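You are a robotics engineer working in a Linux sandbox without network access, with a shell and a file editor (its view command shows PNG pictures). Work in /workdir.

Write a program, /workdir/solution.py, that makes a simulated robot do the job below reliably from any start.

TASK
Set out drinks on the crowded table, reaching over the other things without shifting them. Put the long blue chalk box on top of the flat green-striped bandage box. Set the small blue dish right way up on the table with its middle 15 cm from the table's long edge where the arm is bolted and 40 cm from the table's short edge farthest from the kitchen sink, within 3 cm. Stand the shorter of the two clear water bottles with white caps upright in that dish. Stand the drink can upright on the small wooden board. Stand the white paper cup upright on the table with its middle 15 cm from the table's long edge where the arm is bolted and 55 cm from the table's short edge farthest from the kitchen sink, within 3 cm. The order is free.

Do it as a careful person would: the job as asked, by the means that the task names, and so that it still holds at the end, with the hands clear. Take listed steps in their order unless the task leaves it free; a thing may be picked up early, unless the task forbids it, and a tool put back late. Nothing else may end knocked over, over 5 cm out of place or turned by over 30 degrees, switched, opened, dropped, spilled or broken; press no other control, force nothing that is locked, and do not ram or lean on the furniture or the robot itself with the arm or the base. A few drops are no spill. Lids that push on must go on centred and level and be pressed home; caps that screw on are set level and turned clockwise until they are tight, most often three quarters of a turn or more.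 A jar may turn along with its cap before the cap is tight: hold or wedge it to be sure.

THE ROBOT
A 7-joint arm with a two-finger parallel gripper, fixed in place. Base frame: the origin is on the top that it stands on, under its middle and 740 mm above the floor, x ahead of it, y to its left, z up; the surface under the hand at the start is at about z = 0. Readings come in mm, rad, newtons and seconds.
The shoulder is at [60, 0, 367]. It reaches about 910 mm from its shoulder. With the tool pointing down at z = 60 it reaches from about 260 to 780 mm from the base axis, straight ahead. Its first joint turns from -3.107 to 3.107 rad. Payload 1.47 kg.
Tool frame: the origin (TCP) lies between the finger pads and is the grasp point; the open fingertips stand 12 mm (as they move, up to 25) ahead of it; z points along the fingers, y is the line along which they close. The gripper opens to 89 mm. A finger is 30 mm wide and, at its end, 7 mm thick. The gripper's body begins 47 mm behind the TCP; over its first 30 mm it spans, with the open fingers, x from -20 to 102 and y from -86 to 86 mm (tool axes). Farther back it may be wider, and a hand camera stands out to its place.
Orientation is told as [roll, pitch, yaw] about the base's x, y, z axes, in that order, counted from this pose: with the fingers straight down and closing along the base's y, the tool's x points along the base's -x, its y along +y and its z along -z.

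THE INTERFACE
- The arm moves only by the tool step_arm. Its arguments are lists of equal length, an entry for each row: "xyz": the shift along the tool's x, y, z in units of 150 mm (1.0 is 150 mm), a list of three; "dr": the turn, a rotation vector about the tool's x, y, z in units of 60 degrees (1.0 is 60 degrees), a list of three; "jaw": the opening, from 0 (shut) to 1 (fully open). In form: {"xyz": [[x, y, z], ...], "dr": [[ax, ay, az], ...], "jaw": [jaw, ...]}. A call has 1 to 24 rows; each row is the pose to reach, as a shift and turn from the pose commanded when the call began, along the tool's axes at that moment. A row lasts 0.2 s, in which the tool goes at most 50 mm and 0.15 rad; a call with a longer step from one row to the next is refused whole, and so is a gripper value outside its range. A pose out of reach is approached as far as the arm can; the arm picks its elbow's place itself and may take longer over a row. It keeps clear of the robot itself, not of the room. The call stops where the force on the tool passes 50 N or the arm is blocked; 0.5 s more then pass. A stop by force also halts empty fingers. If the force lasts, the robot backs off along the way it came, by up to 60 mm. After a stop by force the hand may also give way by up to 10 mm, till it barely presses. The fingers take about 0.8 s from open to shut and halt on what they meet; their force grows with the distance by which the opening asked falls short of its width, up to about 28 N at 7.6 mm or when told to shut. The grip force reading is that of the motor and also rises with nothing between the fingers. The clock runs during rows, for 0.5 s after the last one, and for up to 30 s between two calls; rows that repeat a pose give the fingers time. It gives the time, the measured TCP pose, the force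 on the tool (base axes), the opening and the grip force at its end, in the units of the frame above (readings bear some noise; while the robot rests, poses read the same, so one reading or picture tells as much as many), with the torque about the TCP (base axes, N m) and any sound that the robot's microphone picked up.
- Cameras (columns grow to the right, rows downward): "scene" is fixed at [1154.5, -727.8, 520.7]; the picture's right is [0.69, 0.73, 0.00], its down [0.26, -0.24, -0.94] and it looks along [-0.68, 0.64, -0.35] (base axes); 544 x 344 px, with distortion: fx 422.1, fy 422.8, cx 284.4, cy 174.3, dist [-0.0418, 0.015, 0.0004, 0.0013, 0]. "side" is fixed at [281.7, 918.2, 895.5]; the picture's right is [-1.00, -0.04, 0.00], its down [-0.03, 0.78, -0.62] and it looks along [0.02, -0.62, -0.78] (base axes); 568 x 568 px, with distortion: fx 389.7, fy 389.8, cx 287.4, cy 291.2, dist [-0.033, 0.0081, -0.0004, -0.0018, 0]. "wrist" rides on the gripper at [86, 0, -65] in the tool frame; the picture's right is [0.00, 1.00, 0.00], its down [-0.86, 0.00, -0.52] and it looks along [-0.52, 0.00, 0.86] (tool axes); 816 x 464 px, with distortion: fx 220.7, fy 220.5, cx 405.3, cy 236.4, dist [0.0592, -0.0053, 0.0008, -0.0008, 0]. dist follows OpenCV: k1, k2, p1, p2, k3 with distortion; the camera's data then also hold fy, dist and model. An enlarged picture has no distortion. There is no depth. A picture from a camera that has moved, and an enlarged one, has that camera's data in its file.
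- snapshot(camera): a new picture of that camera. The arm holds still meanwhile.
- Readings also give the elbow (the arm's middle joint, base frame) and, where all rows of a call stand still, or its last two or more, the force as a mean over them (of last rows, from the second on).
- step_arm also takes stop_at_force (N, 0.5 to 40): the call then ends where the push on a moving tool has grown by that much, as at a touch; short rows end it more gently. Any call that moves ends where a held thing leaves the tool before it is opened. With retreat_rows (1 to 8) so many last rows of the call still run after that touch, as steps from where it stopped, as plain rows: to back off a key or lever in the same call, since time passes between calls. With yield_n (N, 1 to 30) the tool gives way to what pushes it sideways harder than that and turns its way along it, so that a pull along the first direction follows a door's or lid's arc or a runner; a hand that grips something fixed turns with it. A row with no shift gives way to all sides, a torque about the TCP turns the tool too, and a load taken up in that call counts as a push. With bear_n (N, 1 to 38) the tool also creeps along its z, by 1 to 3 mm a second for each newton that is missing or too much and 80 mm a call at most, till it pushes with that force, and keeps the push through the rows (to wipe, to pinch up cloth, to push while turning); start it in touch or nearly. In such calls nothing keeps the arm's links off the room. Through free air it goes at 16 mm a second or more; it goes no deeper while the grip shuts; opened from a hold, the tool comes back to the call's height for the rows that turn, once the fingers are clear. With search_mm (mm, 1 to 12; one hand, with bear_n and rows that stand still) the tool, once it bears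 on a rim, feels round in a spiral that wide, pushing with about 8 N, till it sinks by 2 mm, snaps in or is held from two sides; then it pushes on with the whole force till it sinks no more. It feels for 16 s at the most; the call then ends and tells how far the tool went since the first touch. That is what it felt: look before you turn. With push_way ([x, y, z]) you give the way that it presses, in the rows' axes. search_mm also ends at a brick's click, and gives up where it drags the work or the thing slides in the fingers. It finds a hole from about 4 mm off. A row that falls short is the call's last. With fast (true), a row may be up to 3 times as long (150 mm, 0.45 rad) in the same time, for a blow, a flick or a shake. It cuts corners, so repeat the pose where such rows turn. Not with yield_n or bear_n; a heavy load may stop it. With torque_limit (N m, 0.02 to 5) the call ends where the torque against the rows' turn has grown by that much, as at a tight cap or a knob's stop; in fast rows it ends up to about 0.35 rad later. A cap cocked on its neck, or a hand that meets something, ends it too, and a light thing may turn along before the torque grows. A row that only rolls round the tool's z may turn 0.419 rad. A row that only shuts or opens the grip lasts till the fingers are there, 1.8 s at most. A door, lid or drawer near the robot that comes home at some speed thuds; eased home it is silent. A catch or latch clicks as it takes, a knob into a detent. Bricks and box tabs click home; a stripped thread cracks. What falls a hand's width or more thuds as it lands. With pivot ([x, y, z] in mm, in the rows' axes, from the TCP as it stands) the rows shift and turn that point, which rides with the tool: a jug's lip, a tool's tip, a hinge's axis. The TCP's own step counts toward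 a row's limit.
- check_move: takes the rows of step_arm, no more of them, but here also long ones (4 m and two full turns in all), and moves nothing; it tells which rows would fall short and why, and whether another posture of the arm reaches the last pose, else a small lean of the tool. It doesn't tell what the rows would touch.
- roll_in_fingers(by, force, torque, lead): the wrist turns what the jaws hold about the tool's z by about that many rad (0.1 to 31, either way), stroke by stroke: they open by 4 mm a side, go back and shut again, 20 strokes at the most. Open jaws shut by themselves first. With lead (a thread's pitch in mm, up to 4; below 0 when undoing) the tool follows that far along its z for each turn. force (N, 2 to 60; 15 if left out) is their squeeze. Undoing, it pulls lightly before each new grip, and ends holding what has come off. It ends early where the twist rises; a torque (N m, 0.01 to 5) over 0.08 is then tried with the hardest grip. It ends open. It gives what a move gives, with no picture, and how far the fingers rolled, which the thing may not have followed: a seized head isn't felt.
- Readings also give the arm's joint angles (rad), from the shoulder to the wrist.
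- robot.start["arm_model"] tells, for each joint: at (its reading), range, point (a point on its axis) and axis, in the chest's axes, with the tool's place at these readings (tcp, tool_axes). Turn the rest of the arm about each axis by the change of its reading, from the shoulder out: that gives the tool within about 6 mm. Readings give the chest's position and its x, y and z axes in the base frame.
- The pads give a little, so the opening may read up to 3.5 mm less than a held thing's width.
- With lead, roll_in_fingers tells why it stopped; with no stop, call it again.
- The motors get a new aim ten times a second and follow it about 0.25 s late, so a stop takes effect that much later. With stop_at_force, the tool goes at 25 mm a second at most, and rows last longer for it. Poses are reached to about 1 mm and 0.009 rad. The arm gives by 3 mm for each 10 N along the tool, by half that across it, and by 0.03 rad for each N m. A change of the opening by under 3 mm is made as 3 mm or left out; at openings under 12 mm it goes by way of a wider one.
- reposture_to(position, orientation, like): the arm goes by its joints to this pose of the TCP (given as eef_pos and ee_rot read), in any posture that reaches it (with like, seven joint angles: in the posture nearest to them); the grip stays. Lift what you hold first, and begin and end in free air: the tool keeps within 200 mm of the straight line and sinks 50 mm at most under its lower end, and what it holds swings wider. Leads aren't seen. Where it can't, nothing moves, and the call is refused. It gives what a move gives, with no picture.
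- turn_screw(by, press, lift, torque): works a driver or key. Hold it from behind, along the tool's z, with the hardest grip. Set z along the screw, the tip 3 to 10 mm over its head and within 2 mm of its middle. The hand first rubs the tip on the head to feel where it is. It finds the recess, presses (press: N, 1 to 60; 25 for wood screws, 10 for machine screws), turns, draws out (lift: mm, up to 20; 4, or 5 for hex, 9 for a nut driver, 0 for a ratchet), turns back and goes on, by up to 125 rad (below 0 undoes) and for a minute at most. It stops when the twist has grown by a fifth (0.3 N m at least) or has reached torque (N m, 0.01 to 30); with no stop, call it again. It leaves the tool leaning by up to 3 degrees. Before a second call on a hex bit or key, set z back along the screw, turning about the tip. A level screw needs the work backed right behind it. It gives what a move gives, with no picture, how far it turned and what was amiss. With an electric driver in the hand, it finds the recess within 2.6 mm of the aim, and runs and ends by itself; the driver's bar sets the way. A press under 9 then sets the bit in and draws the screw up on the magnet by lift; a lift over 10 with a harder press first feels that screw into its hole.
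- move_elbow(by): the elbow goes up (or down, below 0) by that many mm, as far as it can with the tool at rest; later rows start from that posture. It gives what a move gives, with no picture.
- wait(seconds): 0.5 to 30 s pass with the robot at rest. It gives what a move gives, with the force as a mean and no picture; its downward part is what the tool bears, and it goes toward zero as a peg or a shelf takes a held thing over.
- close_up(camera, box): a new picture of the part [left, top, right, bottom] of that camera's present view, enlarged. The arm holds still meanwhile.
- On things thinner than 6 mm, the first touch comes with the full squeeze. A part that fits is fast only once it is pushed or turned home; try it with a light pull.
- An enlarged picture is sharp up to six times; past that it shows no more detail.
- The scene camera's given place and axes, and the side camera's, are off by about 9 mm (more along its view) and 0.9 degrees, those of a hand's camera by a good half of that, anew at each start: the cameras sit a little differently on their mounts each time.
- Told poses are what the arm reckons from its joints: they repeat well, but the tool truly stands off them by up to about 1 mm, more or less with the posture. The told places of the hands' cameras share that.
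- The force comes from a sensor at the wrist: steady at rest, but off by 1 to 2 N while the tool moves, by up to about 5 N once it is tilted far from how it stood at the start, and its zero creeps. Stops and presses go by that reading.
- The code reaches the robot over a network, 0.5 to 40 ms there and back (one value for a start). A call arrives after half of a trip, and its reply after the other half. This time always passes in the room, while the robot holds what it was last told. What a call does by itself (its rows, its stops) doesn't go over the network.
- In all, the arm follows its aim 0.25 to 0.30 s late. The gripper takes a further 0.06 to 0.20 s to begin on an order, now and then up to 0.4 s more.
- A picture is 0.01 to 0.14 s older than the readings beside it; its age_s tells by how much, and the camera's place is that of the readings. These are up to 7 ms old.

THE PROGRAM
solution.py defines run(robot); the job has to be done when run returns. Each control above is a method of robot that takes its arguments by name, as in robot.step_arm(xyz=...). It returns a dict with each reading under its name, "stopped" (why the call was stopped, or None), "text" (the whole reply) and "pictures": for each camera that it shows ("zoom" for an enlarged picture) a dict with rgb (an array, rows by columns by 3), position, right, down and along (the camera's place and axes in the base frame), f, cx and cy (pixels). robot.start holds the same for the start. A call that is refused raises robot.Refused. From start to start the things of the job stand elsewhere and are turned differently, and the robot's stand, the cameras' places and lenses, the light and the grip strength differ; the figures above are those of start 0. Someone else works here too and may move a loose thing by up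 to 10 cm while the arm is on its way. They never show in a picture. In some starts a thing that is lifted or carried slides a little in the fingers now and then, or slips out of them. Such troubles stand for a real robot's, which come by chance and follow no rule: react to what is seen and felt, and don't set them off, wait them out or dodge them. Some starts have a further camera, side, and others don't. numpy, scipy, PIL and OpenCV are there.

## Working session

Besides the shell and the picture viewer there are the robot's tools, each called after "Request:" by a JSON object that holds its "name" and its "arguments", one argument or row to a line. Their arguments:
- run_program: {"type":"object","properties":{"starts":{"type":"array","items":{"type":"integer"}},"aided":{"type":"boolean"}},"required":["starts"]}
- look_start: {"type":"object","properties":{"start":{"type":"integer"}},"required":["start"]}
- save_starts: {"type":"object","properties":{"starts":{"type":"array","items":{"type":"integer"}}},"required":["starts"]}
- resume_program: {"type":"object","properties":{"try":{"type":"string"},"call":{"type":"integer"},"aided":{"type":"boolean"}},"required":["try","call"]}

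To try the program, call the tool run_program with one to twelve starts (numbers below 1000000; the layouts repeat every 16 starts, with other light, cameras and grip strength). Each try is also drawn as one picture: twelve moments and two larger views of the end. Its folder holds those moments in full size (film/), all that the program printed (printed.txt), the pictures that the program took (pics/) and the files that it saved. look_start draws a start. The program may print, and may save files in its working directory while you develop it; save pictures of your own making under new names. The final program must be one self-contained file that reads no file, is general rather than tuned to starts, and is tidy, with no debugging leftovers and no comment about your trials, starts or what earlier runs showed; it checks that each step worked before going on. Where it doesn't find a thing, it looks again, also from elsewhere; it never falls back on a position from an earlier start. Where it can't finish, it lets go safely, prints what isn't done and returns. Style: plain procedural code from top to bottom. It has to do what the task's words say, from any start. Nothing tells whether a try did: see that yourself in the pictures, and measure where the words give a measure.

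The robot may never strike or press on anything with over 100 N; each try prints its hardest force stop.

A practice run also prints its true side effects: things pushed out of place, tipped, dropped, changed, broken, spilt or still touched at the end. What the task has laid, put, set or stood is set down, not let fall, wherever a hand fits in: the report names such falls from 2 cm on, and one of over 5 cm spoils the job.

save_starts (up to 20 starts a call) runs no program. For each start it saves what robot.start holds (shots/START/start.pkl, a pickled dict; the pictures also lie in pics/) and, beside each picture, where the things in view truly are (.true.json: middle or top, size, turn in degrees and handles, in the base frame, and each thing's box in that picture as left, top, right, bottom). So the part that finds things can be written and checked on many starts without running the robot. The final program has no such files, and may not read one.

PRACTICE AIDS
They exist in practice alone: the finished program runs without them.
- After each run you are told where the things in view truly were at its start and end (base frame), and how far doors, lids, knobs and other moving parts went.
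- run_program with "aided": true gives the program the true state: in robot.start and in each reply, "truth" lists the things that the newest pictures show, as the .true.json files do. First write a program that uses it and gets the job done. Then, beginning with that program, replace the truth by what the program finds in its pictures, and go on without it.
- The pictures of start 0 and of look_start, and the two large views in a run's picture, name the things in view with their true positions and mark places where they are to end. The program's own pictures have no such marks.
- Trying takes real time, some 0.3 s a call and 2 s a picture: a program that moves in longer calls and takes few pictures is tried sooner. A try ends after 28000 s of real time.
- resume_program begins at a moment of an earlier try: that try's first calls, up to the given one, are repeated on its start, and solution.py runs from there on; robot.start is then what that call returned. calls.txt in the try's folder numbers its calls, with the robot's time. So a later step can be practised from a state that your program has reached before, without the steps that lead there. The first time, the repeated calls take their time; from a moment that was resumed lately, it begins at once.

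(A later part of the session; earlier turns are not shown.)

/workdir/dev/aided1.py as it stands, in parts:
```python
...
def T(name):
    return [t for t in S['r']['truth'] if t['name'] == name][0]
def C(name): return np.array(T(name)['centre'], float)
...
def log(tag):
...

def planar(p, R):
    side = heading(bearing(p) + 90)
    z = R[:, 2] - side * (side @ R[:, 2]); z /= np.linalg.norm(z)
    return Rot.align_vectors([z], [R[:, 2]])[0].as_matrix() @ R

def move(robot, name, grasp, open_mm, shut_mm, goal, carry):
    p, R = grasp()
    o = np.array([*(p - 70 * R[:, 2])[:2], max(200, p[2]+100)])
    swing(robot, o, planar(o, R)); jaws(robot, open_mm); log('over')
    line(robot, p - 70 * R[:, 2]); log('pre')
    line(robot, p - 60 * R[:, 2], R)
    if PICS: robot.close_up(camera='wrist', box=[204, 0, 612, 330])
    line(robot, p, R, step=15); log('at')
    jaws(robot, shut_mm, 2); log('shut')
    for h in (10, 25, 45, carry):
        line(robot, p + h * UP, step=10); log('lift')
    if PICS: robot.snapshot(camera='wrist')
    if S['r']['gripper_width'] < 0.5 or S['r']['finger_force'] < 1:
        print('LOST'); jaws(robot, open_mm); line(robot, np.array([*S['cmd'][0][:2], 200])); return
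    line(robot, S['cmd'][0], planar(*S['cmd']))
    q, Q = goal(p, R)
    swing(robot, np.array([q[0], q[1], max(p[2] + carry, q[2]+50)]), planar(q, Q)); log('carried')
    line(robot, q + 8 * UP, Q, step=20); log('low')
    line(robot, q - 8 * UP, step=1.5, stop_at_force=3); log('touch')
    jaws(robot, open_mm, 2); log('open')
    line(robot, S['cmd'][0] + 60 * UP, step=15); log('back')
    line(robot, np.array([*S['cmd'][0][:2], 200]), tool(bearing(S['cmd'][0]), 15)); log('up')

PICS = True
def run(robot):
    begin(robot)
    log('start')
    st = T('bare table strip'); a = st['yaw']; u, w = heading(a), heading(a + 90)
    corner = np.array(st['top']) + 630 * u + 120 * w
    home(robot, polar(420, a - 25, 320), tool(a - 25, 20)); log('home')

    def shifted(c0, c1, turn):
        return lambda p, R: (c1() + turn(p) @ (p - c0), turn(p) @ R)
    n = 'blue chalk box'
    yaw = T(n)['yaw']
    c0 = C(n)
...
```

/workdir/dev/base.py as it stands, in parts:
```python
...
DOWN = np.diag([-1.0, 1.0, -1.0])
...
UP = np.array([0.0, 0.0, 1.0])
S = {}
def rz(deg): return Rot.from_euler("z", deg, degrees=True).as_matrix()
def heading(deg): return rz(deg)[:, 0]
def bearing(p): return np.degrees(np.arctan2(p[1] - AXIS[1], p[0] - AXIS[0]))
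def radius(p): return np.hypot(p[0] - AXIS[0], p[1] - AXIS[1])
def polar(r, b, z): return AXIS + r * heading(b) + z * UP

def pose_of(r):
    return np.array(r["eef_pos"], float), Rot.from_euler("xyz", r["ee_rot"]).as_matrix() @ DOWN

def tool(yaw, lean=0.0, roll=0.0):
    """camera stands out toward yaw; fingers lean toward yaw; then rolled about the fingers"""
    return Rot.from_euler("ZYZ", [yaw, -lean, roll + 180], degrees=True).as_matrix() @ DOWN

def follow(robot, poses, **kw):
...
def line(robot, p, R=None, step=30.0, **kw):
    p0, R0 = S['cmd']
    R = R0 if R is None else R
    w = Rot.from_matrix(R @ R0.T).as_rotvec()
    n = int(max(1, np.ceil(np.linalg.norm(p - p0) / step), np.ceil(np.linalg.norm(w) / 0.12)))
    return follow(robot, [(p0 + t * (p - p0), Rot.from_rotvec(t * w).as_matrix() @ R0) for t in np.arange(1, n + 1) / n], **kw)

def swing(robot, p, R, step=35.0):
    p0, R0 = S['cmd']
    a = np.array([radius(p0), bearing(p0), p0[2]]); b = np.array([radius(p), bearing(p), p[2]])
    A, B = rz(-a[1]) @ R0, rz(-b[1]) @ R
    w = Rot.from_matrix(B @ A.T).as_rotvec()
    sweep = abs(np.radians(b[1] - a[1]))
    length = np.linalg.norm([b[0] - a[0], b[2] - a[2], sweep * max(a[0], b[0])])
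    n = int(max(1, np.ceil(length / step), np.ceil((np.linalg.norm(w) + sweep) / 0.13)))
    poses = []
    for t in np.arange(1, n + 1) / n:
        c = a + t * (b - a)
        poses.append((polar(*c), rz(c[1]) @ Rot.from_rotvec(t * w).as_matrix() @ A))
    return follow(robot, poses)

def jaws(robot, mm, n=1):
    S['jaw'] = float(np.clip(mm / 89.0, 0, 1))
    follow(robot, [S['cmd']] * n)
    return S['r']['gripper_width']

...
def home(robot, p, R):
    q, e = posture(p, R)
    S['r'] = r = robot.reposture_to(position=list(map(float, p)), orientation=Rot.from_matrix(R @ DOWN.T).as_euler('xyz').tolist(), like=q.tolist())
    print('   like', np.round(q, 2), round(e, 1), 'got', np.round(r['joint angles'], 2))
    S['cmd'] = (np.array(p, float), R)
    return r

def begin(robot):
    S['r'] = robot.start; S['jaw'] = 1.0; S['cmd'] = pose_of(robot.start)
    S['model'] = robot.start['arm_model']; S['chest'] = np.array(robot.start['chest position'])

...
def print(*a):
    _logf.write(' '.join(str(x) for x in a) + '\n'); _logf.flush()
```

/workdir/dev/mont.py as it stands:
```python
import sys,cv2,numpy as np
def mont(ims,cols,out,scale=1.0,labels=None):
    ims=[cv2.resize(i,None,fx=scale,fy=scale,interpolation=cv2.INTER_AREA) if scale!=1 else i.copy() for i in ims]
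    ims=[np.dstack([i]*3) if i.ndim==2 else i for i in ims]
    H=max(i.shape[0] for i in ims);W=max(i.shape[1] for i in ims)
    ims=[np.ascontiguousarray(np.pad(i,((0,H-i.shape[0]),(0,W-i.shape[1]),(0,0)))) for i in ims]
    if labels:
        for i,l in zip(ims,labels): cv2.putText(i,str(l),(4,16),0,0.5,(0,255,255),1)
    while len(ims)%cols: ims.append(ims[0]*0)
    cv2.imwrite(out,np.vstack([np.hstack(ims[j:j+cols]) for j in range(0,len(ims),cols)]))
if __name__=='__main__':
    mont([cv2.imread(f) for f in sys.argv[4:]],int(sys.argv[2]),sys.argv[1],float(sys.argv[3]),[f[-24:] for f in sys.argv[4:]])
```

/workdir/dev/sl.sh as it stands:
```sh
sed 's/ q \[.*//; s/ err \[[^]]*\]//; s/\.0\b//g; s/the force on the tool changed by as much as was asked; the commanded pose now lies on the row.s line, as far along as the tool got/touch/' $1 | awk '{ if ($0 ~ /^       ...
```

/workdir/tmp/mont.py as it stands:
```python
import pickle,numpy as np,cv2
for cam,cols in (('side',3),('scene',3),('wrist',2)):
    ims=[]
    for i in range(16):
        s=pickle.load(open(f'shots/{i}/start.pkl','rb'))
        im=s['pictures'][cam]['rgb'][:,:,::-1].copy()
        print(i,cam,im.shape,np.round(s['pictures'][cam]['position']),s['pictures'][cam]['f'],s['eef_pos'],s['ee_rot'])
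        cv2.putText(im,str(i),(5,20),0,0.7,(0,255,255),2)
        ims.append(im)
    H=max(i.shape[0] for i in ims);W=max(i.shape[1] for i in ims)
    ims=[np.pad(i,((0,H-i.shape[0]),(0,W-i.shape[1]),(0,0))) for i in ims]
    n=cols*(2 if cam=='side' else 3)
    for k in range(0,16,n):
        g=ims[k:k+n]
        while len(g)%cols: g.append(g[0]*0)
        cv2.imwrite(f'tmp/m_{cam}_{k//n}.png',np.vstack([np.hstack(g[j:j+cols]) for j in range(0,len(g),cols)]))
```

```bash
cd /workdir; df -h . | tail -1; python3 - <<'E'
s=open('dev/base.py').read()
i=s.index('def swing(');j=s.index('def jaws(')
s=s[:i]+'''def arm_coords(p, R):
    b = bearing(p)
    pitch, side, roll = Rot.from_matrix(rz(-b) @ R @ DOWN @ rz(180)).as_euler("YXZ", degrees=True)
    return np.array([radius(p), b, p[2], -pitch, side, roll])

def arm_pose(r, b, z, pitch=31.0, side=0.0, roll=0.0):
    return polar(r, b, z), rz(b) @ Rot.from_euler("YXZ", [-pitch, side, roll + 180], degrees=True).as_matrix() @ DOWN

def swing(robot, p, R, step=42.0):
    a, b = arm_coords(*S['cmd']), arm_coords(p, R)
    fine = [arm_pose(*(a + t * (b - a))) for t in np.linspace(0, 1, 21)]
    most = max(max(np.linalg.norm(q[0] - o[0]) / step, Rot.from_matrix(q[1] @ o[1].T).magnitude() / 0.14) for o, q in zip(fine, fine[1:]))
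    n = max(1, int(np.ceil(20 * most)))
    return follow(robot, [arm_pose(*(a + t * (b - a))) for t in np.arange(1, n + 1) / n] + [(p, R)])

'''+s[j:]
s+='''
class Counted:
    def __init__(s, robot): s.robot = robot; s.n = 0; s.start = robot.start; s.Refused = robot.Refused
    def __getattr__(s, name):
        def call(**kw):
            s.n += 1
            return getattr(s.robot, name)(**kw)
        return call
SHOTS = []
def shot(robot, tag, box=None):
    r = robot.snapshot(camera='wrist') if box is None else robot.close_up(camera='wrist', box=box)
    SHOTS.append(dict(tag=tag, n=robot.n, pose=pose_of(S['r']), width=S['r']['gripper_width'], truth=r.get('truth')))
    pickle.dump(SHOTS, open('shots.pkl', 'wb'))
'''
open('dev/base.py','w').write(s)
s=open('dev/aided1.py').read()
s=s[:s.index('def planar(')]+'''
def planar(p, R):
    c = arm_coords(p, R); c[4] = 0
    return arm_pose(*c)

def move(robot, name, grasp, open_mm, shut_mm, goal, carry):
    for attempt in range(3):
        c = C(name); top = T(name)['foot_top_z'][1]
        if T(name)['tilt'] > 30: print('TIPPED', name); 
        for k, db in enumerate((-45, 45)):
            r = np.clip(radius(c) - 60, 300, 740)
            swing(robot, *arm_pose(r, bearing(c) + np.degrees(db / r), max(top + 100, 240 if r > 600 else 180), 31 if r > 340 else 5)); log('look')
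            shot(robot, f'{name}/look{k}')
        if T(name)['tilt'] > 30: return
        p, R = grasp(); c = C(name)
        o = np.array([*(p - 70 * R[:, 2])[:2], max(170, p[2]+80)])
        swing(robot, *planar(o, R)); jaws(robot, open_mm); log('over')
        line(robot, p - 70 * R[:, 2]); log('pre')
        line(robot, p - 60 * R[:, 2], R)
        shot(robot, f'{name}/pre')
        if np.linalg.norm(C(name) - c) > 3: print('MOVED'); line(robot, o); continue
        line(robot, p, R, step=15); log('at')
        if np.linalg.norm(C(name) - c) > 5: print('MOVED'); line(robot, o); continue
        q, Q = goal(p, R)
        jaws(robot, shut_mm, 2); log('shut')
        ok = line(robot, p + carry * UP, step=15); log('lift')
        if ok:
            shot(robot, f'{name}/held')
            ok = swing(robot, *planar(*S['cmd'])) and swing(robot, *planar(np.array([q[0], q[1], max(p[2] + carry, q[2]+50)]), Q)); log('carried')
        if ok:
            ok = line(robot, q + 50 * UP, step=25) and line(robot, q + 20 * UP, Q, step=20); log('low')
        if not ok:
            print('LOST'); jaws(robot, open_mm); line(robot, np.array([*S['cmd'][0][:2], 240])); swing(robot, *planar(*S['cmd'])); jaws(robot, 89); continue
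        shot(robot, f'{name}/low')
        line(robot, q - 6 * UP, step=2.0, stop_at_force=2); log('touch')
        jaws(robot, open_mm, 2); log('open')
        line(robot, S['cmd'][0] + 60 * UP, step=15); log('back')
        swing(robot, *planar(np.array([*S['cmd'][0][:2], 220]), Q)); jaws(robot, 89); log('up')
        return

def run(robot):
    begin(robot); robot = Counted(robot)
    log('start')
    st = T('bare table strip'); a = st['yaw']; u, w = heading(a), heading(a + 90)
    corner = np.array(st['top']) + 630 * u + 120 * w
    bs = (-50, 0, 50, 100) if bearing(S['cmd'][0]) < 25 else (100, 50, 0, -50)
    for b in bs:
        home(robot, *arm_pose(420, b, 420, 31)); robot.wait(seconds=0.5); shot(robot, 'table')
    for r, b, z, pitch, roll in ((330, -10, 270, 10, 0), (330, -45, 270, 15, 30), (400, -75, 270, 25, 0), (620, -65, 290, 31, -30), (660, -48, 290, 15, 40), (680, -31, 290, 40, 0), (640, -12, 270, 25, -50), (480, -30, 250, 31, 0)):
        home(robot, *arm_pose(r, a + b, z, pitch, 0, roll)); robot.wait(seconds=0.5); shot(robot, 'survey'); log('survey')

    def to(name, c1, turn):
        return lambda p, R: (c1() + turn(R) @ R.T @ (p - C(name)), turn(R))
    n = 'blue chalk box'
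    def chalk():
        R = tool(T(n)['yaw'], 20 + T(n)['tilt'])
        return C(n) - 14 * R[:, 2], R
    move(robot, n, chalk, 55, 0, to(n, lambda: C('bandage box') + 28.5 * UP, lambda R: tool(T('bandage box')['yaw'], 20)), 70)
    n = 'blue dish'
    g = corner - 400 * u - 150 * w + 13 * UP
    def dish():
        b = bearing(C(n))
        R = tool(b, 18, 90)
        return C(n) + 13 * UP - 46 * heading(b) - 7 * R[:, 2], R
    move(robot, n, dish, 30, 0, to(n, lambda: g, lambda R: tool(bearing(g), 18, 90)), 125)
    n = 'drink can'
    lean = 0 if radius(C(n)) > 250 else -12
    move(robot, n, lambda: (C(n) + 33 * UP, tool(bearing(C(n)), lean)), 85, 0, to(n, lambda: C('small wooden board') + 58.5 * UP, lambda R: tool(bearing(C('small wooden board')), lean)), 100)
    n = 'paper cup'
    h = corner - 550 * u - 150 * w + 35 * UP
    move(robot, n, lambda: (C(n) + 22 * UP, tool(bearing(C(n)) + 150, -18)), 89, 70, to(n, lambda: h, lambda R: tool(bearing(h), -18)), 100)
    n = 'small water bottle'
    lean = 25 if radius(C(n)) < 795 else 36
    def bottle():
        R = tool(bearing(C(n)), lean)
        return C(n) + 56 * UP - 8 * R[:, 2], R
    move(robot, n, bottle, 60, 0, to(n, lambda: C('blue dish') + 54 * UP, lambda R: tool(bearing(C('blue dish')), lean)), 140)
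    for r, b, z, pitch in ((330, -10, 270, 10), (480, -25, 270, 31), (680, -20, 290, 31)):
        home(robot, *arm_pose(r, a + b, z, pitch)); robot.wait(seconds=0.5); shot(robot, 'final')
    log('end')
'''
open('dev/aided1.py','w').write(s)
E
cat dev/base.py dev/aided1.py > solution.py
```

```text
/dev/vda        252G  1.5G   80G   2% /
```

Request:
{"name": "run_program", "arguments": {
  "starts": [7,10],
  "aided": true
}}

```text
start 7: the program ran to its end; ended at 230 s after 186 calls; force stops 0; side effects: none; picture: runs/008_start7/film.png
truly, at the start (base frame, mm): blue chalk box middle [519.0, -226.0, 43.0], turned -2.0 degrees; bandage box middle [768.0, -216.0, 31.0], turned -12.0 degrees; blue dish middle [608.0, -218.0, 24.0], turned 0.0 degrees; bare table strip top [220.0, 0.0, 0.0], turned 0.0 degrees; small water bottle middle [826.0, -312.0, 63.0], turned -50.0 degrees; drink can middle [273.0, -130.0, 53.0], turned -9.0 degrees; small wooden board middle [548.0, -222.0, 6.0], turned 0.0 degrees; paper cup middle [493.0, -626.0, 80.0], turned -27.0 degrees; low grey mug middle [410.0, -351.0, 32.0], turned 25.0 degrees; green cup middle [511.0, -382.0, 29.0], turned 55.0 degrees; white mug middle [371.0, -455.0, 42.0], turned -173.0 degrees; green cup middle [251.0, -423.0, 29.0], turned 176.0 degrees; toothbrush middle [469.0, -500.0, 69.0], turned 27.0 degrees; vitamin bottle cap middle [352.0, -521.0, 71.0], turned 105.0 degrees; large glasses case lid middle [647.0, -368.0, 45.0], turned to -0.0 degrees (shut 0.0, open 108.0); red tin lid middle [449.0, -505.0, 52.0], turned to -0.0 degrees (shut 0.0, open 108.0)
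truly, at the end (base frame, mm): blue chalk box middle [768.0, -217.0, 59.0], turned -12.0 degrees; bandage box middle [768.0, -216.0, 31.0], turned -12.0 degrees; blue dish middle [450.0, -31.0, 13.0], turned 17.0 degrees; bare table strip top [220.0, 0.0, 0.0], turned 0.0 degrees; small water bottle middle [452.0, -32.0, 67.0], turned -32.0 degrees; drink can middle [547.0, -223.0, 64.0], turned 2.0 degrees; small wooden board middle [548.0, -222.0, 6.0], turned 0.0 degrees; paper cup middle [299.0, -25.0, 35.0], turned -135.0 degrees; water bottle cap middle [814.0, -438.0, 186.0], turned -35.0 degrees; red wooden block middle [679.0, -232.0, 21.0], turned 0.0 degrees; large glasses case lid middle [647.0, -368.0, 45.0], turned to -0.0 degrees (shut 0.0, open 108.0); white memo pad middle [766.0, -226.0, 10.0], turned -8.0 degrees; green cup middle [766.0, -387.0, 29.0], turned -117.0 degrees; large glasses case middle [647.0, -368.0, 14.0], turned -62.0 degrees; water bottle middle [814.0, -438.0, 94.0], turned -35.0 degrees; small water bottle cap middle [452.0, -32.0, 128.0], turned -32.0 degrees
truly, parts that move: large glasses case lid turns from 0 (shut) to 108 (open) degrees: -0 at the start, -0 to -0 on the way, -0 at the end; red tin lid turns from 0 (shut) to 108 (open) degrees: -0 at the start, -0 to -0 on the way, -0 at the end; flashlight switch slides from 0 (shut) to 7 (open) mm: -0 at the start, -0 to -0 on the way, -0 at the end; thick catalog cover turns from 0 (shut) to 175 (open) degrees: -0 at the start, -0 to -0 on the way, -0 at the end

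start 10: the program ran to its end; ended at 237 s after 231 calls; force stops 0; side effects: none; picture: runs/008_start10/film.png
truly, at the start (base frame, mm): blue chalk box middle [469.0, -226.0, 43.0], turned -2.0 degrees; bandage box middle [718.0, -216.0, 31.0], turned -12.0 degrees; blue dish middle [558.0, -218.0, 24.0], turned 0.0 degrees; bare table strip top [170.0, 0.0, 0.0], turned 0.0 degrees; small water bottle middle [776.0, -312.0, 63.0], turned -50.0 degrees; drink can middle [159.0, -160.0, 53.0], turned 68.0 degrees; small wooden board middle [498.0, -222.0, 6.0], turned 0.0 degrees; paper cup middle [443.0, -626.0, 80.0], turned -27.0 degrees; marker cap middle [118.0, -425.0, 72.0], turned -69.0 degrees; vitamin bottle cap middle [302.0, -521.0, 71.0], turned 105.0 degrees; green cup middle [201.0, -423.0, 29.0], turned 176.0 degrees; white mug middle [321.0, -455.0, 42.0], turned -173.0 degrees; low grey mug middle [360.0, -351.0, 32.0], turned 25.0 degrees; flashlight switch middle [175.0, -537.0, 60.0], slid to -0.0 (shut 0.0, open 7.0); white charger middle [235.0, -496.0, 20.0], turned -29.0 degrees; vitamin bottle middle [302.0, -521.0, 37.0], turned 105.0 degrees
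truly, at the end (base frame, mm): blue chalk box middle [718.0, -216.0, 59.0], turned -12.0 degrees; bandage box middle [718.0, -216.0, 31.0], turned -12.0 degrees; blue dish middle [401.0, -31.0, 13.0], turned 18.0 degrees; bare table strip top [170.0, 0.0, 0.0], turned 0.0 degrees; small water bottle middle [776.0, -312.0, 63.0], turned -50.0 degrees; drink can middle [499.0, -222.0, 64.0], turned 100.0 degrees; small wooden board middle [498.0, -222.0, 6.0], turned 0.0 degrees; paper cup middle [443.0, -626.0, 80.0], turned -27.0 degrees; small water bottle cap middle [776.0, -312.0, 124.0], turned -50.0 degrees; water bottle cap middle [764.0, -438.0, 186.0], turned -35.0 degrees; red wooden block middle [629.0, -232.0, 21.0], turned 0.0 degrees; white memo pad middle [716.0, -226.0, 10.0], turned -8.0 degrees; large glasses case lid middle [597.0, -368.0, 45.0], turned to -0.0 degrees (shut 0.0, open 108.0); green cup middle [716.0, -387.0, 29.0], turned -117.0 degrees; water bottle middle [764.0, -438.0, 94.0], turned -35.0 degrees; large glasses case middle [597.0, -368.0, 14.0], turned -62.0 degrees
truly, parts that move: flashlight switch slides from 0 (shut) to 7 (open) mm: -0 at the start, -0 to -0 on the way, -0 at the end; red tin lid turns from 0 (shut) to 108 (open) degrees: -0 at the start, -0 to -0 on the way, -0 at the end; large glasses case lid turns from 0 (shut) to 108 (open) degrees: -0 at the start, -0 to -0 on the way, -0 at the end; thick catalog cover turns from 0 (shut) to 175 (open) degrees: -0 at the start, -0 to -0 on the way, -0 at the end; phone lid turns from 0 (shut) to 155 (open) degrees: -0 at the start, -0 to -0 on the way, -0 at the end
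```

```bash
cd /workdir; for s in 7 10; do sh dev/sl.sh runs/008_start$s/log.txt | grep -v like | grep -E '\||!!|[A-Z]{4}' | grep -v 'touch \[' | sed 's/ F \[[^]]*\]//'; done
```

```text
   0 start    tcp [401.6 -208.7 309.9] w 88.8 ff 0 | box ([519 -226 43] -2 16 [11 76]) | bandage box ([768 -216 31] -12 0 [20 41]) | dish ([608 -218 24] 0 0 [11 37]) | bottle ([826 -312 63] -50 0 [0 126]) | can ([273 -130 53] -9 0 [0 106]) | small wooden board ([548 -222 6] 0 0 [0 11]) | cup ([493 -626 80] -27 0 [45 115])
  48.9 shut     tcp [510.8 -226.3 53.9] w 25.9 ff 26.6 | box ([519 -227 43] -2 16 [11 76]) | dish ([608 -218 24] 1 0 [11 37])
  50.4 lift     tcp [510.3 -225.9 124] w 25.9 ff 26.6 | box ([518 -227 113] -2 15 [81 146])
  53.7 carried  tcp [762.4 -215.9 123.3] w 25.9 ff 26.3 | box ([767 -218 111] -13 2 [92 130])
  56.2 low      tcp [763.6 -215 92.7] w 25.9 ff 26.8 | box ([768 -216 81] -12 0 [62 99])
  59.5 touch    tcp [764.2 -215.5 71.2] w 25.9 ff 26.3 | box ([768 -217 59] -12 0 [41 77])
  77.8 shut     tcp [562.3 -200.7 44] w 6.7 ff 26.9 | dish ([608 -219 24] 0 1 [11 38])
  80.1 lift     tcp [561.8 -199.7 168.4] w 6.7 ff 26.2 | dish ([607 -218 147] 0 2 [131 162])
  83.4 carried  tcp [400.9 -26.8 169] w 6.7 ff 27 | dish ([450 -31 147] 17 3 [132 163])
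  85.6 low      tcp [400.3 -26.8 53.4] w 6.7 ff 27 | dish ([449 -31 31] 17 3 [16 47])
  88.4 touch    tcp [400.7 -26.5 35.4] w 6.7 ff 26.5 | dish ([450 -31 14] 17 2 [-1 29])
  89.7 open     tcp [400.7 -26.5 35.3] w 30 ff 0.1 | dish ([450 -31 13] 17 0 [0 26])
 107.7 lift     tcp [273.2 -130 186.4] w 52.8 ff 26.4 | can ([273 -130 153] -9 0 [100 206])
 111.7 carried  tcp [547.6 -223.1 186.2] w 52.3 ff 25.7 | can ([547 -223 149] 2 0 [96 202])
 113.5 low      tcp [547.7 -222.4 117.9] w 52.3 ff 25.7 | can ([547 -223 80] 2 0 [27 133])
 116.1 touch    tcp [547.4 -223 101.5] w 52.3 ff 25.4 | can ([547 -223 64] 2 0 [11 117])
 131.4 over     tcp [492.3 -604.1 181.9] w 88.8 ff 0 | cup ([463 -627 80] -28 0 [45 115])
MOVED
 149.9 shut     tcp [464.1 -626.6 103.9] w 71.5 ff 3.9 | cup ([464 -628 80] -28 0 [45 115])
   !! stopped stopped in row 7: the held thing left the tool; the commanded pose is now the measured one [0.2 -0.1 -0.2] [-1.407 1.124 0.908 1.049 -1.103 1.112 -2.143]
 152.4 lift     tcp [464.1 -626.6 202.2] w 69.6 ff 0 | cup ([464 -628 80] -32 0 [45 115])
LOST
 172.5 shut     tcp [464.2 -628.4 104] w 71.5 ff 3.8 | cup ([464 -629 80] -33 0 [45 115])
 174.4 lift     tcp [463.8 -628.2 203] w 71.3 ff 2.2 | cup ([464 -628 179] -33 0 [144 213])
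 180.3 carried  tcp [299.9 -30.1 202.4] w 70.8 ff 2.4 | cup ([299 -27 176] -136 6 [136 216])
 182.7 low      tcp [300.3 -30 77.4] w 70.8 ff 2.6 | cup ([300 -27 51] -136 6 [11 91])
 185.1 touch    tcp [300.5 -29.7 63.4] w 70.8 ff 2.4 | cup ([300 -27 38] -136 6 [-2 78])
 186.6 open     tcp [300.5 -29.7 63.4] w 88.8 ff 0.1 | cup ([299 -25 35] -135 0 [0 70])
 203 shut     tcp [820.2 -311.8 127.1] w 30 ff 27 | bottle ([826 -314 63] -51 0 [0 126])
 205.5 lift     tcp [819.8 -311.8 266.4] w 30 ff 27.2 | bottle ([825 -314 202] -51 0 [139 266])
 210.8 carried  tcp [445.3 -31.1 266.7] w 29.5 ff 26.8 | bottle ([451 -32 198] -32 1 [135 261])
 213 low      tcp [445.1 -31 150.2] w 29.5 ff 27.4 | bottle ([451 -32 82] -32 1 [18 145])
 215.4 touch    tcp [445.2 -31.3 135.6] w 29.5 ff 26.5 | bottle ([451 -32 67] -32 1 [4 130])
 216.8 open     tcp [445.2 -31.2 135.6] w 60 ff 0.1 | bottle ([452 -32 67] -32 0 [4 130])
   0 start    tcp [263.4 -369 301.3] w 88.8 ff 0 | box ([469 -226 43] -2 16 [11 76]) | bandage box ([718 -216 31] -12 0 [20 41]) | dish ([558 -218 24] 0 0 [11 37]) | bottle ([776 -312 63] -50 0 [0 126]) | can ([159 -160 53] 68 0 [0 106]) | small wooden board ([498 -222 6] 0 0 [0 11]) | cup ([443 -626 80] -27 0 [45 115])
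  45.7 shut     tcp [460.4 -225.8 53.8] w 26 ff 28 | dish ([558 -218 24] 1 0 [11 37])
  47.3 lift     tcp [460.3 -225.9 124.1] w 26 ff 27.8 | box ([473 -227 86] -2 25 [46 126])
  50.6 carried  tcp [713.4 -214.9 124.5] w 26 ff 27.7 | box ([714 -217 83] -12 8 [57 108])
   !! stopped None [-2.2 1.2 9.7] [-0.314 0.853 -0.005 1.593 0.117 0.344 -0.209]
  52.2 low      tcp [715.8 -215.5 100.8] w 26 ff 27.3 | box ([715 -215 59] -12 0 [40 77]) | bandage box ([718 -216 30] -12 0 [20 41])
LOST
   !! stopped None [0.5 0.1 0] [-0.302 0.611 -0.028 1.588 0.098 0.6 -0.183]
  60.1 look     tcp [643.8 -238.2 239.9] w 88.8 ff 0 | box ([715 -215 59] -12 0 [41 77]) | bandage box ([718 -216 31] -12 0 [20 41])
  71 lift     tcp [710.2 -214 141] w 26 ff 27.9 | box ([714 -215 128] -12 0 [110 146])
  72.9 carried  tcp [713.9 -214.7 141.8] w 26 ff 28.2 | box ([718 -216 129] -12 2 [110 147])
  74.7 low      tcp [713.7 -214.9 93.2] w 26 ff 28.2 | box ([718 -216 80] -12 0 [62 98])
  77.6 touch    tcp [713.9 -215 72.2] w 26 ff 28.6 | box ([718 -216 59] -12 0 [41 77])
  95.3 shut     tcp [514 -199.2 44.5] w 7.2 ff 27.9 | dish ([558 -218 24] 1 1 [11 38])
  97.6 lift     tcp [513.2 -198.3 168.6] w 7.2 ff 27.8 | dish ([558 -218 146] 0 3 [130 162])
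 100.9 carried  tcp [351.6 -26.2 168] w 6.8 ff 27.2 | dish ([400 -30 146] 18 2 [132 161])
 103.3 low      tcp [351.4 -26.4 52.1] w 6.8 ff 28 | dish ([400 -31 31] 18 2 [16 45])
 106 touch    tcp [351.9 -26.1 34.4] w 6.8 ff 27.7 | dish ([401 -31 13] 18 1 [-1 28])
 107.4 open     tcp [351.9 -26.1 34.3] w 30 ff 0.1 | dish ([401 -31 13] 18 0 [0 26])
 128.1 lift     tcp [159.2 -160.4 187] w 52.8 ff 27.9 | can ([159 -160 153] 68 0 [100 206])
 132 carried  tcp [498.7 -221.7 185.6] w 52.8 ff 27.5 | can ([499 -222 147] 100 0 [94 200])
 133.8 low      tcp [498.4 -222.4 117.4] w 52.8 ff 27.4 | can ([499 -222 79] 100 0 [26 132])
 136.2 touch    tcp [498.2 -222 102.4] w 52.8 ff 27.7 | can ([499 -222 64] 100 0 [11 117])
   !! stopped None [0.4 0.5 -0.6] [-0.735 1.363 -1.449 0.588 -1.627 -1.241 1.925]
   !! stopped None [0.2 0.1 -0.5] [-0.777 1.384 -1.471 0.506 -1.606 -1.246 1.965]
   !! stopped None [0.2 0.4 -0.3] [-0.787 1.388 -1.473 0.483 -1.609 -1.25 1.958]
   !! stopped None [-0.3 0.2 -0.5] [-0.796 1.389 -1.471 0.471 -1.607 -1.255 1.943]
   !! stopped None [0.5 0.5 -0.4] [-0.799 1.391 -1.471 0.469 -1.606 -1.255 1.943]
LOST
   !! stopped None [-0.3 0 -0.8] [-0.845 1.388 -1.485 0.372 -1.606 -1.271 1.997]
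   !! stopped None [0.5 0.4 -0.3] [-0.738 1.344 -1.389 0.576 -1.688 -1.223 2.021]
   !! stopped None [0.4 0.4 -0.4] [-0.792 1.372 -1.393 0.48 -1.679 -1.215 2.063]
   !! stopped None [0.2 0.5 -0.3] [-0.794 1.374 -1.395 0.475 -1.682 -1.218 2.047]
   !! stopped None [0.2 0.4 -0.5] [-0.785 1.379 -1.421 0.501 -1.642 -1.227 2.002]
   !! stopped None [0.3 0.5 -0.4] [-0.787 1.381 -1.421 0.501 -1.641 -1.225 2]
LOST
   !! stopped None [0.2 0.5 -0.3] [-0.871 1.386 -1.436 0.323 -1.646 -1.251 2.101]
   !! stopped None [0.3 0.5 -0.3] [-0.75 1.344 -1.37 0.552 -1.709 -1.223 2.073]
   !! stopped None [0.2 0.5 -0.5] [-0.794 1.363 -1.396 0.469 -1.684 -1.23 2.112]
   !! stopped None [0.5 0.6 -0.4] [-0.773 1.374 -1.443 0.504 -1.637 -1.241 2.073]
   !! stopped None [0.4 0.6 -0.3] [-0.787 1.379 -1.445 0.476 -1.639 -1.243 2.068]
   !! stopped None [0.3 0.6 -0.4] [-0.787 1.379 -1.447 0.475 -1.639 -1.243 2.07]
LOST
   !! stopped None [0.3 0.6 -0.4] [-0.81 1.368 -1.45 0.426 -1.644 -1.262 2.098]
   !! stopped None [0.3 0.4 -0.2] [-0.749 1.368 -1.443 0.386 -1.644 -1.25 2.241]
   !! stopped None [-0.4 1 -0.2] [-0.583 1.368 -1.496 0.529 -1.585 -1.241 2.278]
   !! stopped None [0.2 0.5 -0.2] [-0.579 1.37 -1.492 0.522 -1.583 -1.241 2.288]
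   !! stopped None [0.4 0.8 -0.9] [-0.45 1.391 -1.527 0.553 -1.588 -1.218 2.386]
   !! stopped None [0.2 0.5 -0.6] [-0.483 1.4 -1.527 0.461 -1.597 -1.223 2.454]
   !! stopped None [-0.1 0.7 -0.6] [-0.44 1.403 -1.538 0.539 -1.573 -1.222 2.419]
   !! stopped None [0.5 0.7 -0.1] [-0.49 1.407 -1.546 0.41 -1.583 -1.227 2.503]
LOST
   !! stopped None [0.4 0.4 -0.5] [-0.443 1.37 -1.543 0.45 -1.587 -1.243 2.536]
   !! stopped None [0 0.3 -0.4] [-0.4 1.372 -1.55 0.483 -1.574 -1.241 2.55]
   !! stopped None [0.2 0.3 -0.5] [-0.386 1.372 -1.548 0.513 -1.564 -1.243 2.534]
   !! stopped None [0.3 0.3 -0.4] [-0.368 1.388 -1.566 0.492 -1.555 -1.229 2.574]
   !! stopped None [0.3 0.4 -0.3] [-0.401 1.391 -1.571 0.408 -1.562 -1.229 2.628]
   !! stopped None [0.3 0.4 -0.3] [-0.412 1.395 -1.573 0.38 -1.564 -1.225 2.648]
   !! stopped None [0.2 0.5 -0.4] [-0.408 1.395 -1.573 0.382 -1.564 -1.225 2.649]
LOST
   !! stopped None [0.5 0.4 -0.4] [-0.405 1.37 -1.541 0.433 -1.543 -1.25 2.59]
   !! stopped None [0.6 0.4 -0.1] [-0.398 1.374 -1.539 0.394 -1.543 -1.244 2.644]
   !! stopped None [0.4 0.5 -0.3] [-0.358 1.368 -1.529 0.471 -1.546 -1.239 2.602]
   !! stopped None [0.4 0.3 -0.3] [-0.337 1.37 -1.529 0.506 -1.545 -1.236 2.588]
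   !! stopped None [0.2 0.3 -0.5] [-0.333 1.372 -1.527 0.51 -1.545 -1.234 2.587]
   !! stopped None [0.4 0.4 -0.3] [-0.325 1.374 -1.527 0.52 -1.545 -1.23 2.585]
   !! stopped None [0.3 0.2 -0.6] [-0.323 1.374 -1.527 0.52 -1.545 -1.23 2.587]
LOST
```

```bash
cd /workdir; grep -o '^ *[0-9.]* [a-z0-9]* .* q \[.*' runs/008_start10/log.txt | sed 's/err.* q/q/' | awk '$1>105 && $1<152'; echo;  grep -o '^ *[0-9.]* [a-z0-9]* .* q \[.*' runs/008_start7/log.txt | sed 's/err.* q/q/' | awk '($1>88 && $1<150) || $1>172' | grep -E 'look|over|carried|up'; grep like runs/008_start7/log.txt | head -12
```

```text
 106.0 touch    tcp [351.9, -26.1, 34.4] q [0.35, 0.6, -0.49, 2.96, -0.37, -0.72, -1.18]
 107.4 open     tcp [351.9, -26.1, 34.3] q [0.35, 0.6, -0.49, 2.96, -0.37, -0.72, -1.18]
 108.9 back     tcp [350.6, -26.5, 94.0] q [0.49, 0.15, -0.67, 3.08, -0.31, -0.39, -1.34]
 112.5 up       tcp [351.4, -26.3, 220.5] q [1.52, 0.76, -2.06, 2.72, -1.99, -0.9, 0.26]
 117.1 look     tcp [177.7, -276.2, 206.8] q [0.12, 0.96, -1.77, 2.5, -2.01, -1.17, 1.93]
 118.5 look     tcp [254.6, -228.9, 206.7] q [0.42, 0.99, -1.77, 2.5, -2.0, -1.18, 1.92]
 121.1 over     tcp [167.2, -173.0, 170.6] q [0.25, 1.02, -1.66, 2.62, -2.15, -1.21, 1.92]
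 121.8 pre      tcp [166.4, -172.6, 155.0] q [0.22, 1.02, -1.6, 2.63, -2.11, -1.17, 1.91]
 124.1 at       tcp [158.4, -160.4, 86.8] q [0.1, 1.03, -1.35, 2.7, -1.88, -1.02, 1.77]
 126.2 shut     tcp [158.8, -160.2, 86.9] q [0.11, 1.03, -1.35, 2.7, -1.88, -1.02, 1.78]
 128.1 lift     tcp [159.2, -160.4, 187.0] q [0.31, 1.02, -1.75, 2.66, -2.21, -1.23, 1.93]
 132.0 carried  tcp [498.7, -221.7, 185.6] q [-0.02, 1.27, -1.21, 1.1, -2.12, -1.59, 2.6]
 133.8 low      tcp [498.4, -222.4, 117.4] q [-0.02, 1.36, -1.16, 1.11, -2.07, -1.49, 2.59]
 136.2 touch    tcp [498.2, -222.0, 102.4] q [-0.03, 1.39, -1.14, 1.1, -2.05, -1.47, 2.59]
 137.8 open     tcp [498.2, -221.9, 102.3] q [-0.03, 1.39, -1.14, 1.1, -2.05, -1.47, 2.59]
 139.1 back     tcp [498.4, -221.5, 162.9] q [-0.01, 1.3, -1.19, 1.11, -2.1, -1.55, 2.59]
 141.5 up       tcp [497.6, -221.8, 220.4] q [-0.02, 1.22, -1.24, 1.08, -2.14, -1.64, 2.61]
 144.6 look     tcp [370.7, -596.3, 241.7] q [-0.62, 1.16, -1.26, 1.11, -1.75, -1.05, 2.48]
 145.9 look     tcp [448.3, -549.4, 241.7] q [-0.49, 1.15, -1.25, 1.11, -1.77, -1.04, 2.49]
 148.9 over     tcp [444.5, -564.9, 221.8] q [-0.74, 1.36, -1.45, 0.59, -1.63, -1.24, 1.92]
 149.7 pre      tcp [443.5, -567.4, 216.5] q [-0.78, 1.38, -1.47, 0.51, -1.61, -1.25, 1.96]
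 151.2 at       tcp [441.9, -566.1, 213.5] q [-0.8, 1.39, -1.47, 0.47, -1.61, -1.25, 1.94]

  93.9 up       tcp [401.2, -27.6, 220.3] q [-0.67, -0.53, 0.73, 2.88, 0.74, 0.46, -2.08]
  97.8 look     tcp [289.6, -193.4, 205.9] q [-1.5, -0.64, 0.89, 2.83, 0.71, 0.79, -0.52]
  99.2 look     tcp [336.1, -116.3, 206.3] q [-1.26, -0.69, 0.95, 2.82, 0.78, 0.84, -0.56]
 101.5 over     tcp [285.1, -137.9, 170.4] q [-1.59, -0.47, 1.1, 2.74, 0.53, 0.93, -0.41]
 111.7 carried  tcp [547.6, -223.1, 186.2] q [-1.13, 0.76, 0.9, 1.66, -0.58, 1.26, 0.37]
 121.6 up       tcp [547.6, -222.4, 218.9] q [-1.14, 0.71, 0.93, 1.64, -0.55, 1.31, 0.35]
 124.7 look     tcp [421.5, -601.4, 239.9] q [-1.58, 0.7, 0.64, 1.68, -0.83, 0.43, 0.54]
 126.2 look     tcp [495.5, -548.9, 239.7] q [-1.46, 0.7, 0.65, 1.68, -0.83, 0.44, 0.54]
 131.4 over     tcp [492.3, -604.1, 181.9] q [-1.44, 1.17, 0.96, 1.09, -1.02, 1.03, -2.21]
 138.7 look     tcp [392.3, -599.4, 240.0] q [-1.66, 0.65, 0.67, 1.75, -0.86, 0.41, 0.57]
 140.2 look     tcp [468.2, -550.1, 239.8] q [-1.56, 0.67, 0.7, 1.75, -0.9, 0.42, 0.6]
 145.5 over     tcp [462.5, -605.3, 181.6] q [-1.55, 1.14, 1.0, 1.21, -1.06, 1.0, -2.16]
 180.3 carried  tcp [299.9, -30.1, 202.4] q [-2.37, 0.51, 2.22, 2.71, -0.4, 1.13, 0.36]
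 190.2 up       tcp [300.0, -30.0, 220.1] q [-2.32, 0.6, 2.2, 2.68, -0.45, 1.22, 0.42]
 193.7 look     tcp [726.5, -320.9, 240.5] q [-0.95, 0.82, 0.65, 1.47, -0.83, 0.52, 0.5]
 195.1 look     tcp [760.4, -236.9, 240.6] q [-0.84, 0.83, 0.68, 1.47, -0.87, 0.54, 0.52]
 197.7 over     tcp [782.4, -295.1, 205.9] q [-0.8, 0.98, 0.57, 1.31, -0.92, 0.43, 0.54]
 210.8 carried  tcp [445.3, -31.1, 266.7] q [-2.62, 0.58, 2.32, 2.84, -1.32, 0.27, 0.96]
 220.1 up       tcp [444.5, -31.3, 219.8] q [-2.5, 0.33, 2.15, 2.74, -1.92, 0.09, 1.56]
   like [-0.87 -0.59 -0.    2.52  0.    0.67 -0.  ] 0.0 got [-0.87 -0.59 -0.    2.52 -0.01  0.68  0.01]
   like [-0.   -0.59 -0.    2.52  0.    0.67 -0.  ] 0.0 got [-0.   -0.59  0.    2.52  0.    0.68 -0.  ]
   like [ 0.87 -0.59 -0.    2.52  0.    0.67 -0.  ] 0.0 got [ 0.85 -0.59  0.02  2.52  0.02  0.68 -0.01]
   like [ 1.75 -0.59 -0.    2.52  0.    0.67 -0.  ] 0.0 got [ 1.71 -0.59  0.04  2.52  0.03  0.68 -0.02]
   like [-0.18 -0.55 -0.    2.77  0.    0.75 -0.  ] 0.0 got [-0.17 -0.55 -0.    2.76 -0.01  0.75  0.01]
   like [-0.79 -0.61 -0.    2.84  0.    0.65 -0.52] 0.0 got [-0.77 -0.61 -0.02  2.84 -0.01  0.65 -0.52]
   like [-1.31 -0.4  -0.    2.78  0.    0.32 -0.  ] 0.0 got [-1.28 -0.39 -0.03  2.78 -0.03  0.33  0.02]
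   like [-1.13  0.25  0.    2.07  0.    0.28  0.52] 0.0 got [-1.2   0.25  0.06  2.07 -0.04  0.28  0.55]
   like [-0.84  0.49 -0.    1.57 -0.    0.82 -0.7 ] 0.0 got [-0.83  0.48 -0.01  1.57  0.    0.82 -0.7 ]
   like [-0.54  0.41  0.    1.94  0.    0.1  -0.  ] 0.0 got [-0.53  0.4  -0.01  1.94  0.    0.1  -0.  ]
   like [-0.21  0.37  0.    1.9   0.    0.44  0.87] 0.0 got [-0.17  0.37 -0.04  1.9   0.03  0.44  0.85]
   like [-0.52 -0.07 -0.    2.62  0.    0.05 -0.  ] 0.0 got [-0.42 -0.07 -0.11  2.62 -0.03  0.05  0.02]
```

```bash
cd /workdir; cat > dev/data.py <<'E'
import pickle,json,cv2,glob,numpy as np,sys
sys.path.insert(0,'/workdir/dev')
from mont import mont
def load(run):
    out=[]
    for s in pickle.load(open(f'/workdir/runs/{run}/shots.pkl','rb')):
        f=glob.glob(f"/workdir/runs/{run}/pics/{s['n']:03d}_*.png")[0]
        d=json.load(open(f[:-4]+'.json'))
        d={k:(np.array(v) if isinstance(v,list) else v) for k,v in d.items()}
        d['rgb']=cv2.imread(f)[:,:,::-1].copy()
        s['pic']=d; out.append(s)
    return out
E
python3 - <<'E'
import sys; sys.path.insert(0,'dev')
from data import *
S=load('008_start7')
print(len(S))
a=S[:12]
mont([s['pic']['rgb'][:,:,::-1] for s in a],3,'tmp/a.png',0.75,[s['tag'] for s in a])
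a=[s for s in S if s['tag'].split('/')[-1] in('look0','pre','held')]
mont([s['pic']['rgb'][:,:,::-1] for s in a[3:9]+a[-6:]],3,'tmp/b.png',0.75,[s['tag'] for s in a[3:9]+a[-6:]])
E
```

```text
Traceback (most recent call last):
  File "<stdin>", line 3, in <module>
  File "/workdir/dev/data.py", line 7, in load
    f=glob.glob(f"/workdir/runs/{run}/pics/{s['n']:03d}_*.png")[0]
      ~~~~~~~~~~~~~~~~~~~~~~~~~~~~~~~~~~~~~~~~~~~~~~~~~~~~~~~~~^^^
IndexError: list index out of range
```

View /workdir/tmp/a.png

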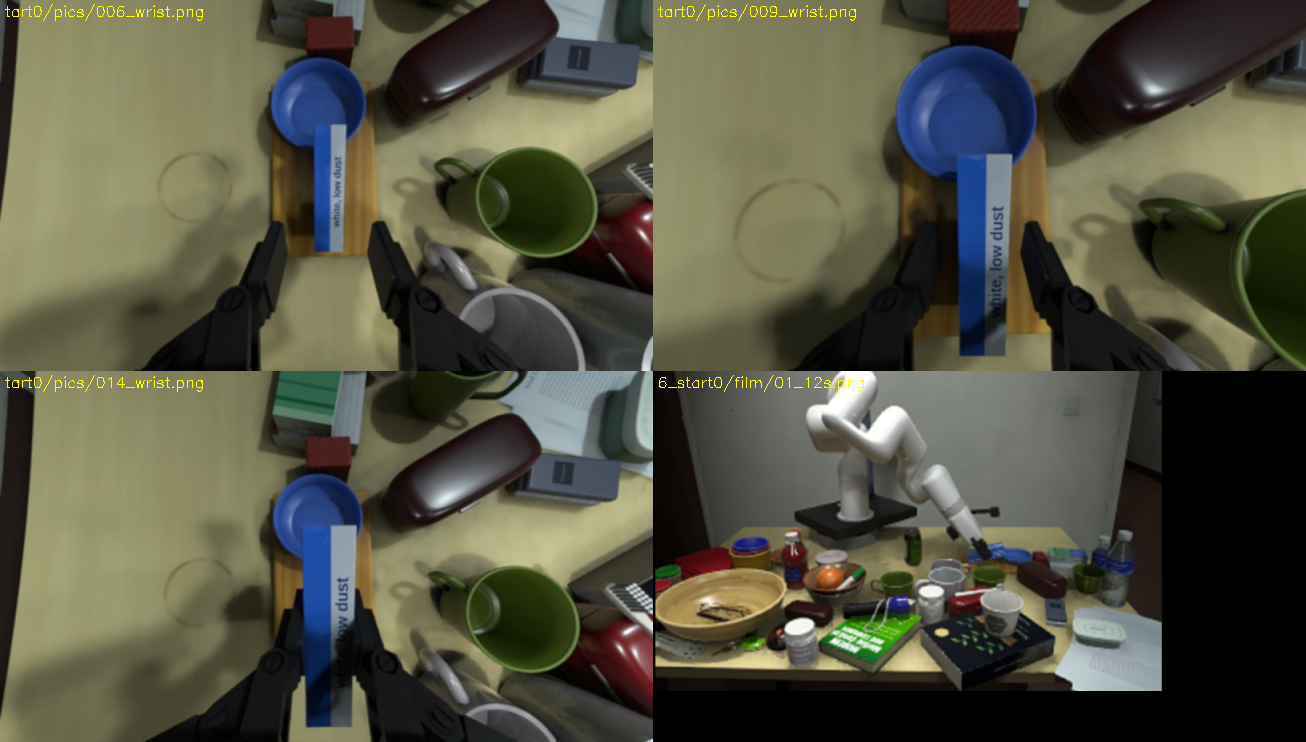

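View /workdir/tmp/b.png

```text
The path /workdir/tmp/b.png does not exist. Please provide a valid path.
```

```bash
cd /workdir; ls runs/008_start7 runs/008_start7/pics | grep -v json | tr '\n' ' '; python3 -c "
import pickle;print([s['n'] for s in pickle.load(open('runs/008_start7/shots.pkl','rb'))])"
```

```text
runs/008_start7: calls.txt film film.png log.txt pics printed.txt shots.pkl solution.py  runs/008_start7/pics: 000_scene.png 000_side.png 000_wrist.png 003_wrist.png 007_wrist.png 010_wrist.png 014_wrist.png 018_wrist.png 021_wrist.png 024_wrist.png 028_wrist.png 031_wrist.png 035_wrist.png 038_wrist.png 042_wrist.png 044_wrist.png 046_wrist.png 052_wrist.png 057_wrist.png 063_wrist.png 072_wrist.png 074_wrist.png 080_wrist.png 085_wrist.png 091_wrist.png 100_wrist.png 102_wrist.png 107_wrist.png 112_wrist.png 118_wrist.png 126_wrist.png 129_wrist.png 135_wrist.png 138_wrist.png 141_wrist.png 146_wrist.png 157_wrist.png 159_wrist.png 165_wrist.png 169_wrist.png 175_wrist.png 183_wrist.png 185_wrist.png 190_wrist.png 195_wrist.png 201_wrist.png 210_wrist.png 213_wrist.png 216_wrist.png [3, 6, 9, 12, 15, 18, 21, 24, 27, 30, 33, 36, 38, 40, 45, 49, 54, 61, 63, 68, 72, 77, 84, 86, 91, 95, 100, 107, 109, 114, 117, 119, 124, 133, 135, 140, 144, 149, 156, 158, 163, 167, 172, 180, 183, 186]
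```

```bash
cd /workdir; cat > dev/data.py <<'E'
import pickle,json,cv2,glob,numpy as np,sys,os
sys.path.insert(0,'/workdir/dev')
from mont import mont
def loadpic(f):
    d=json.load(open(f[:-4]+'.json'))
    d={k:(np.array(v) if isinstance(v,list) else v) for k,v in d.items()}
    d['rgb']=cv2.imread(f)[:,:,::-1].copy()
    return d
def picfiles(run):
    fs=[f for f in glob.glob(f"/workdir/runs/{run}/pics/*.png") if not os.path.basename(f).startswith('000_')]
    return sorted(fs,key=lambda f:int(os.path.basename(f).split('_')[0]))
def load(run):
    out=[]
    for s,f in zip(pickle.load(open(f'/workdir/runs/{run}/shots.pkl','rb')),picfiles(run)):
        s['pic']=loadpic(f); out.append(s)
    return out
E
python3 - <<'E'
import sys; sys.path.insert(0,'dev')
from data import *
S=load('008_start7')
print(len(S))
a=S[:12]
mont([s['pic']['rgb'][:,:,::-1] for s in a],3,'tmp/a.png',0.75,[s['tag'] for s in a])
a=[s for s in S if s['tag'].split('/')[-1] in('look0','pre','held')]
mont([s['pic']['rgb'][:,:,::-1] for s in a[3:9]+a[-6:]],3,'tmp/b.png',0.75,[s['tag'] for s in a[3:9]+a[-6:]])
E
```

```text
46
```

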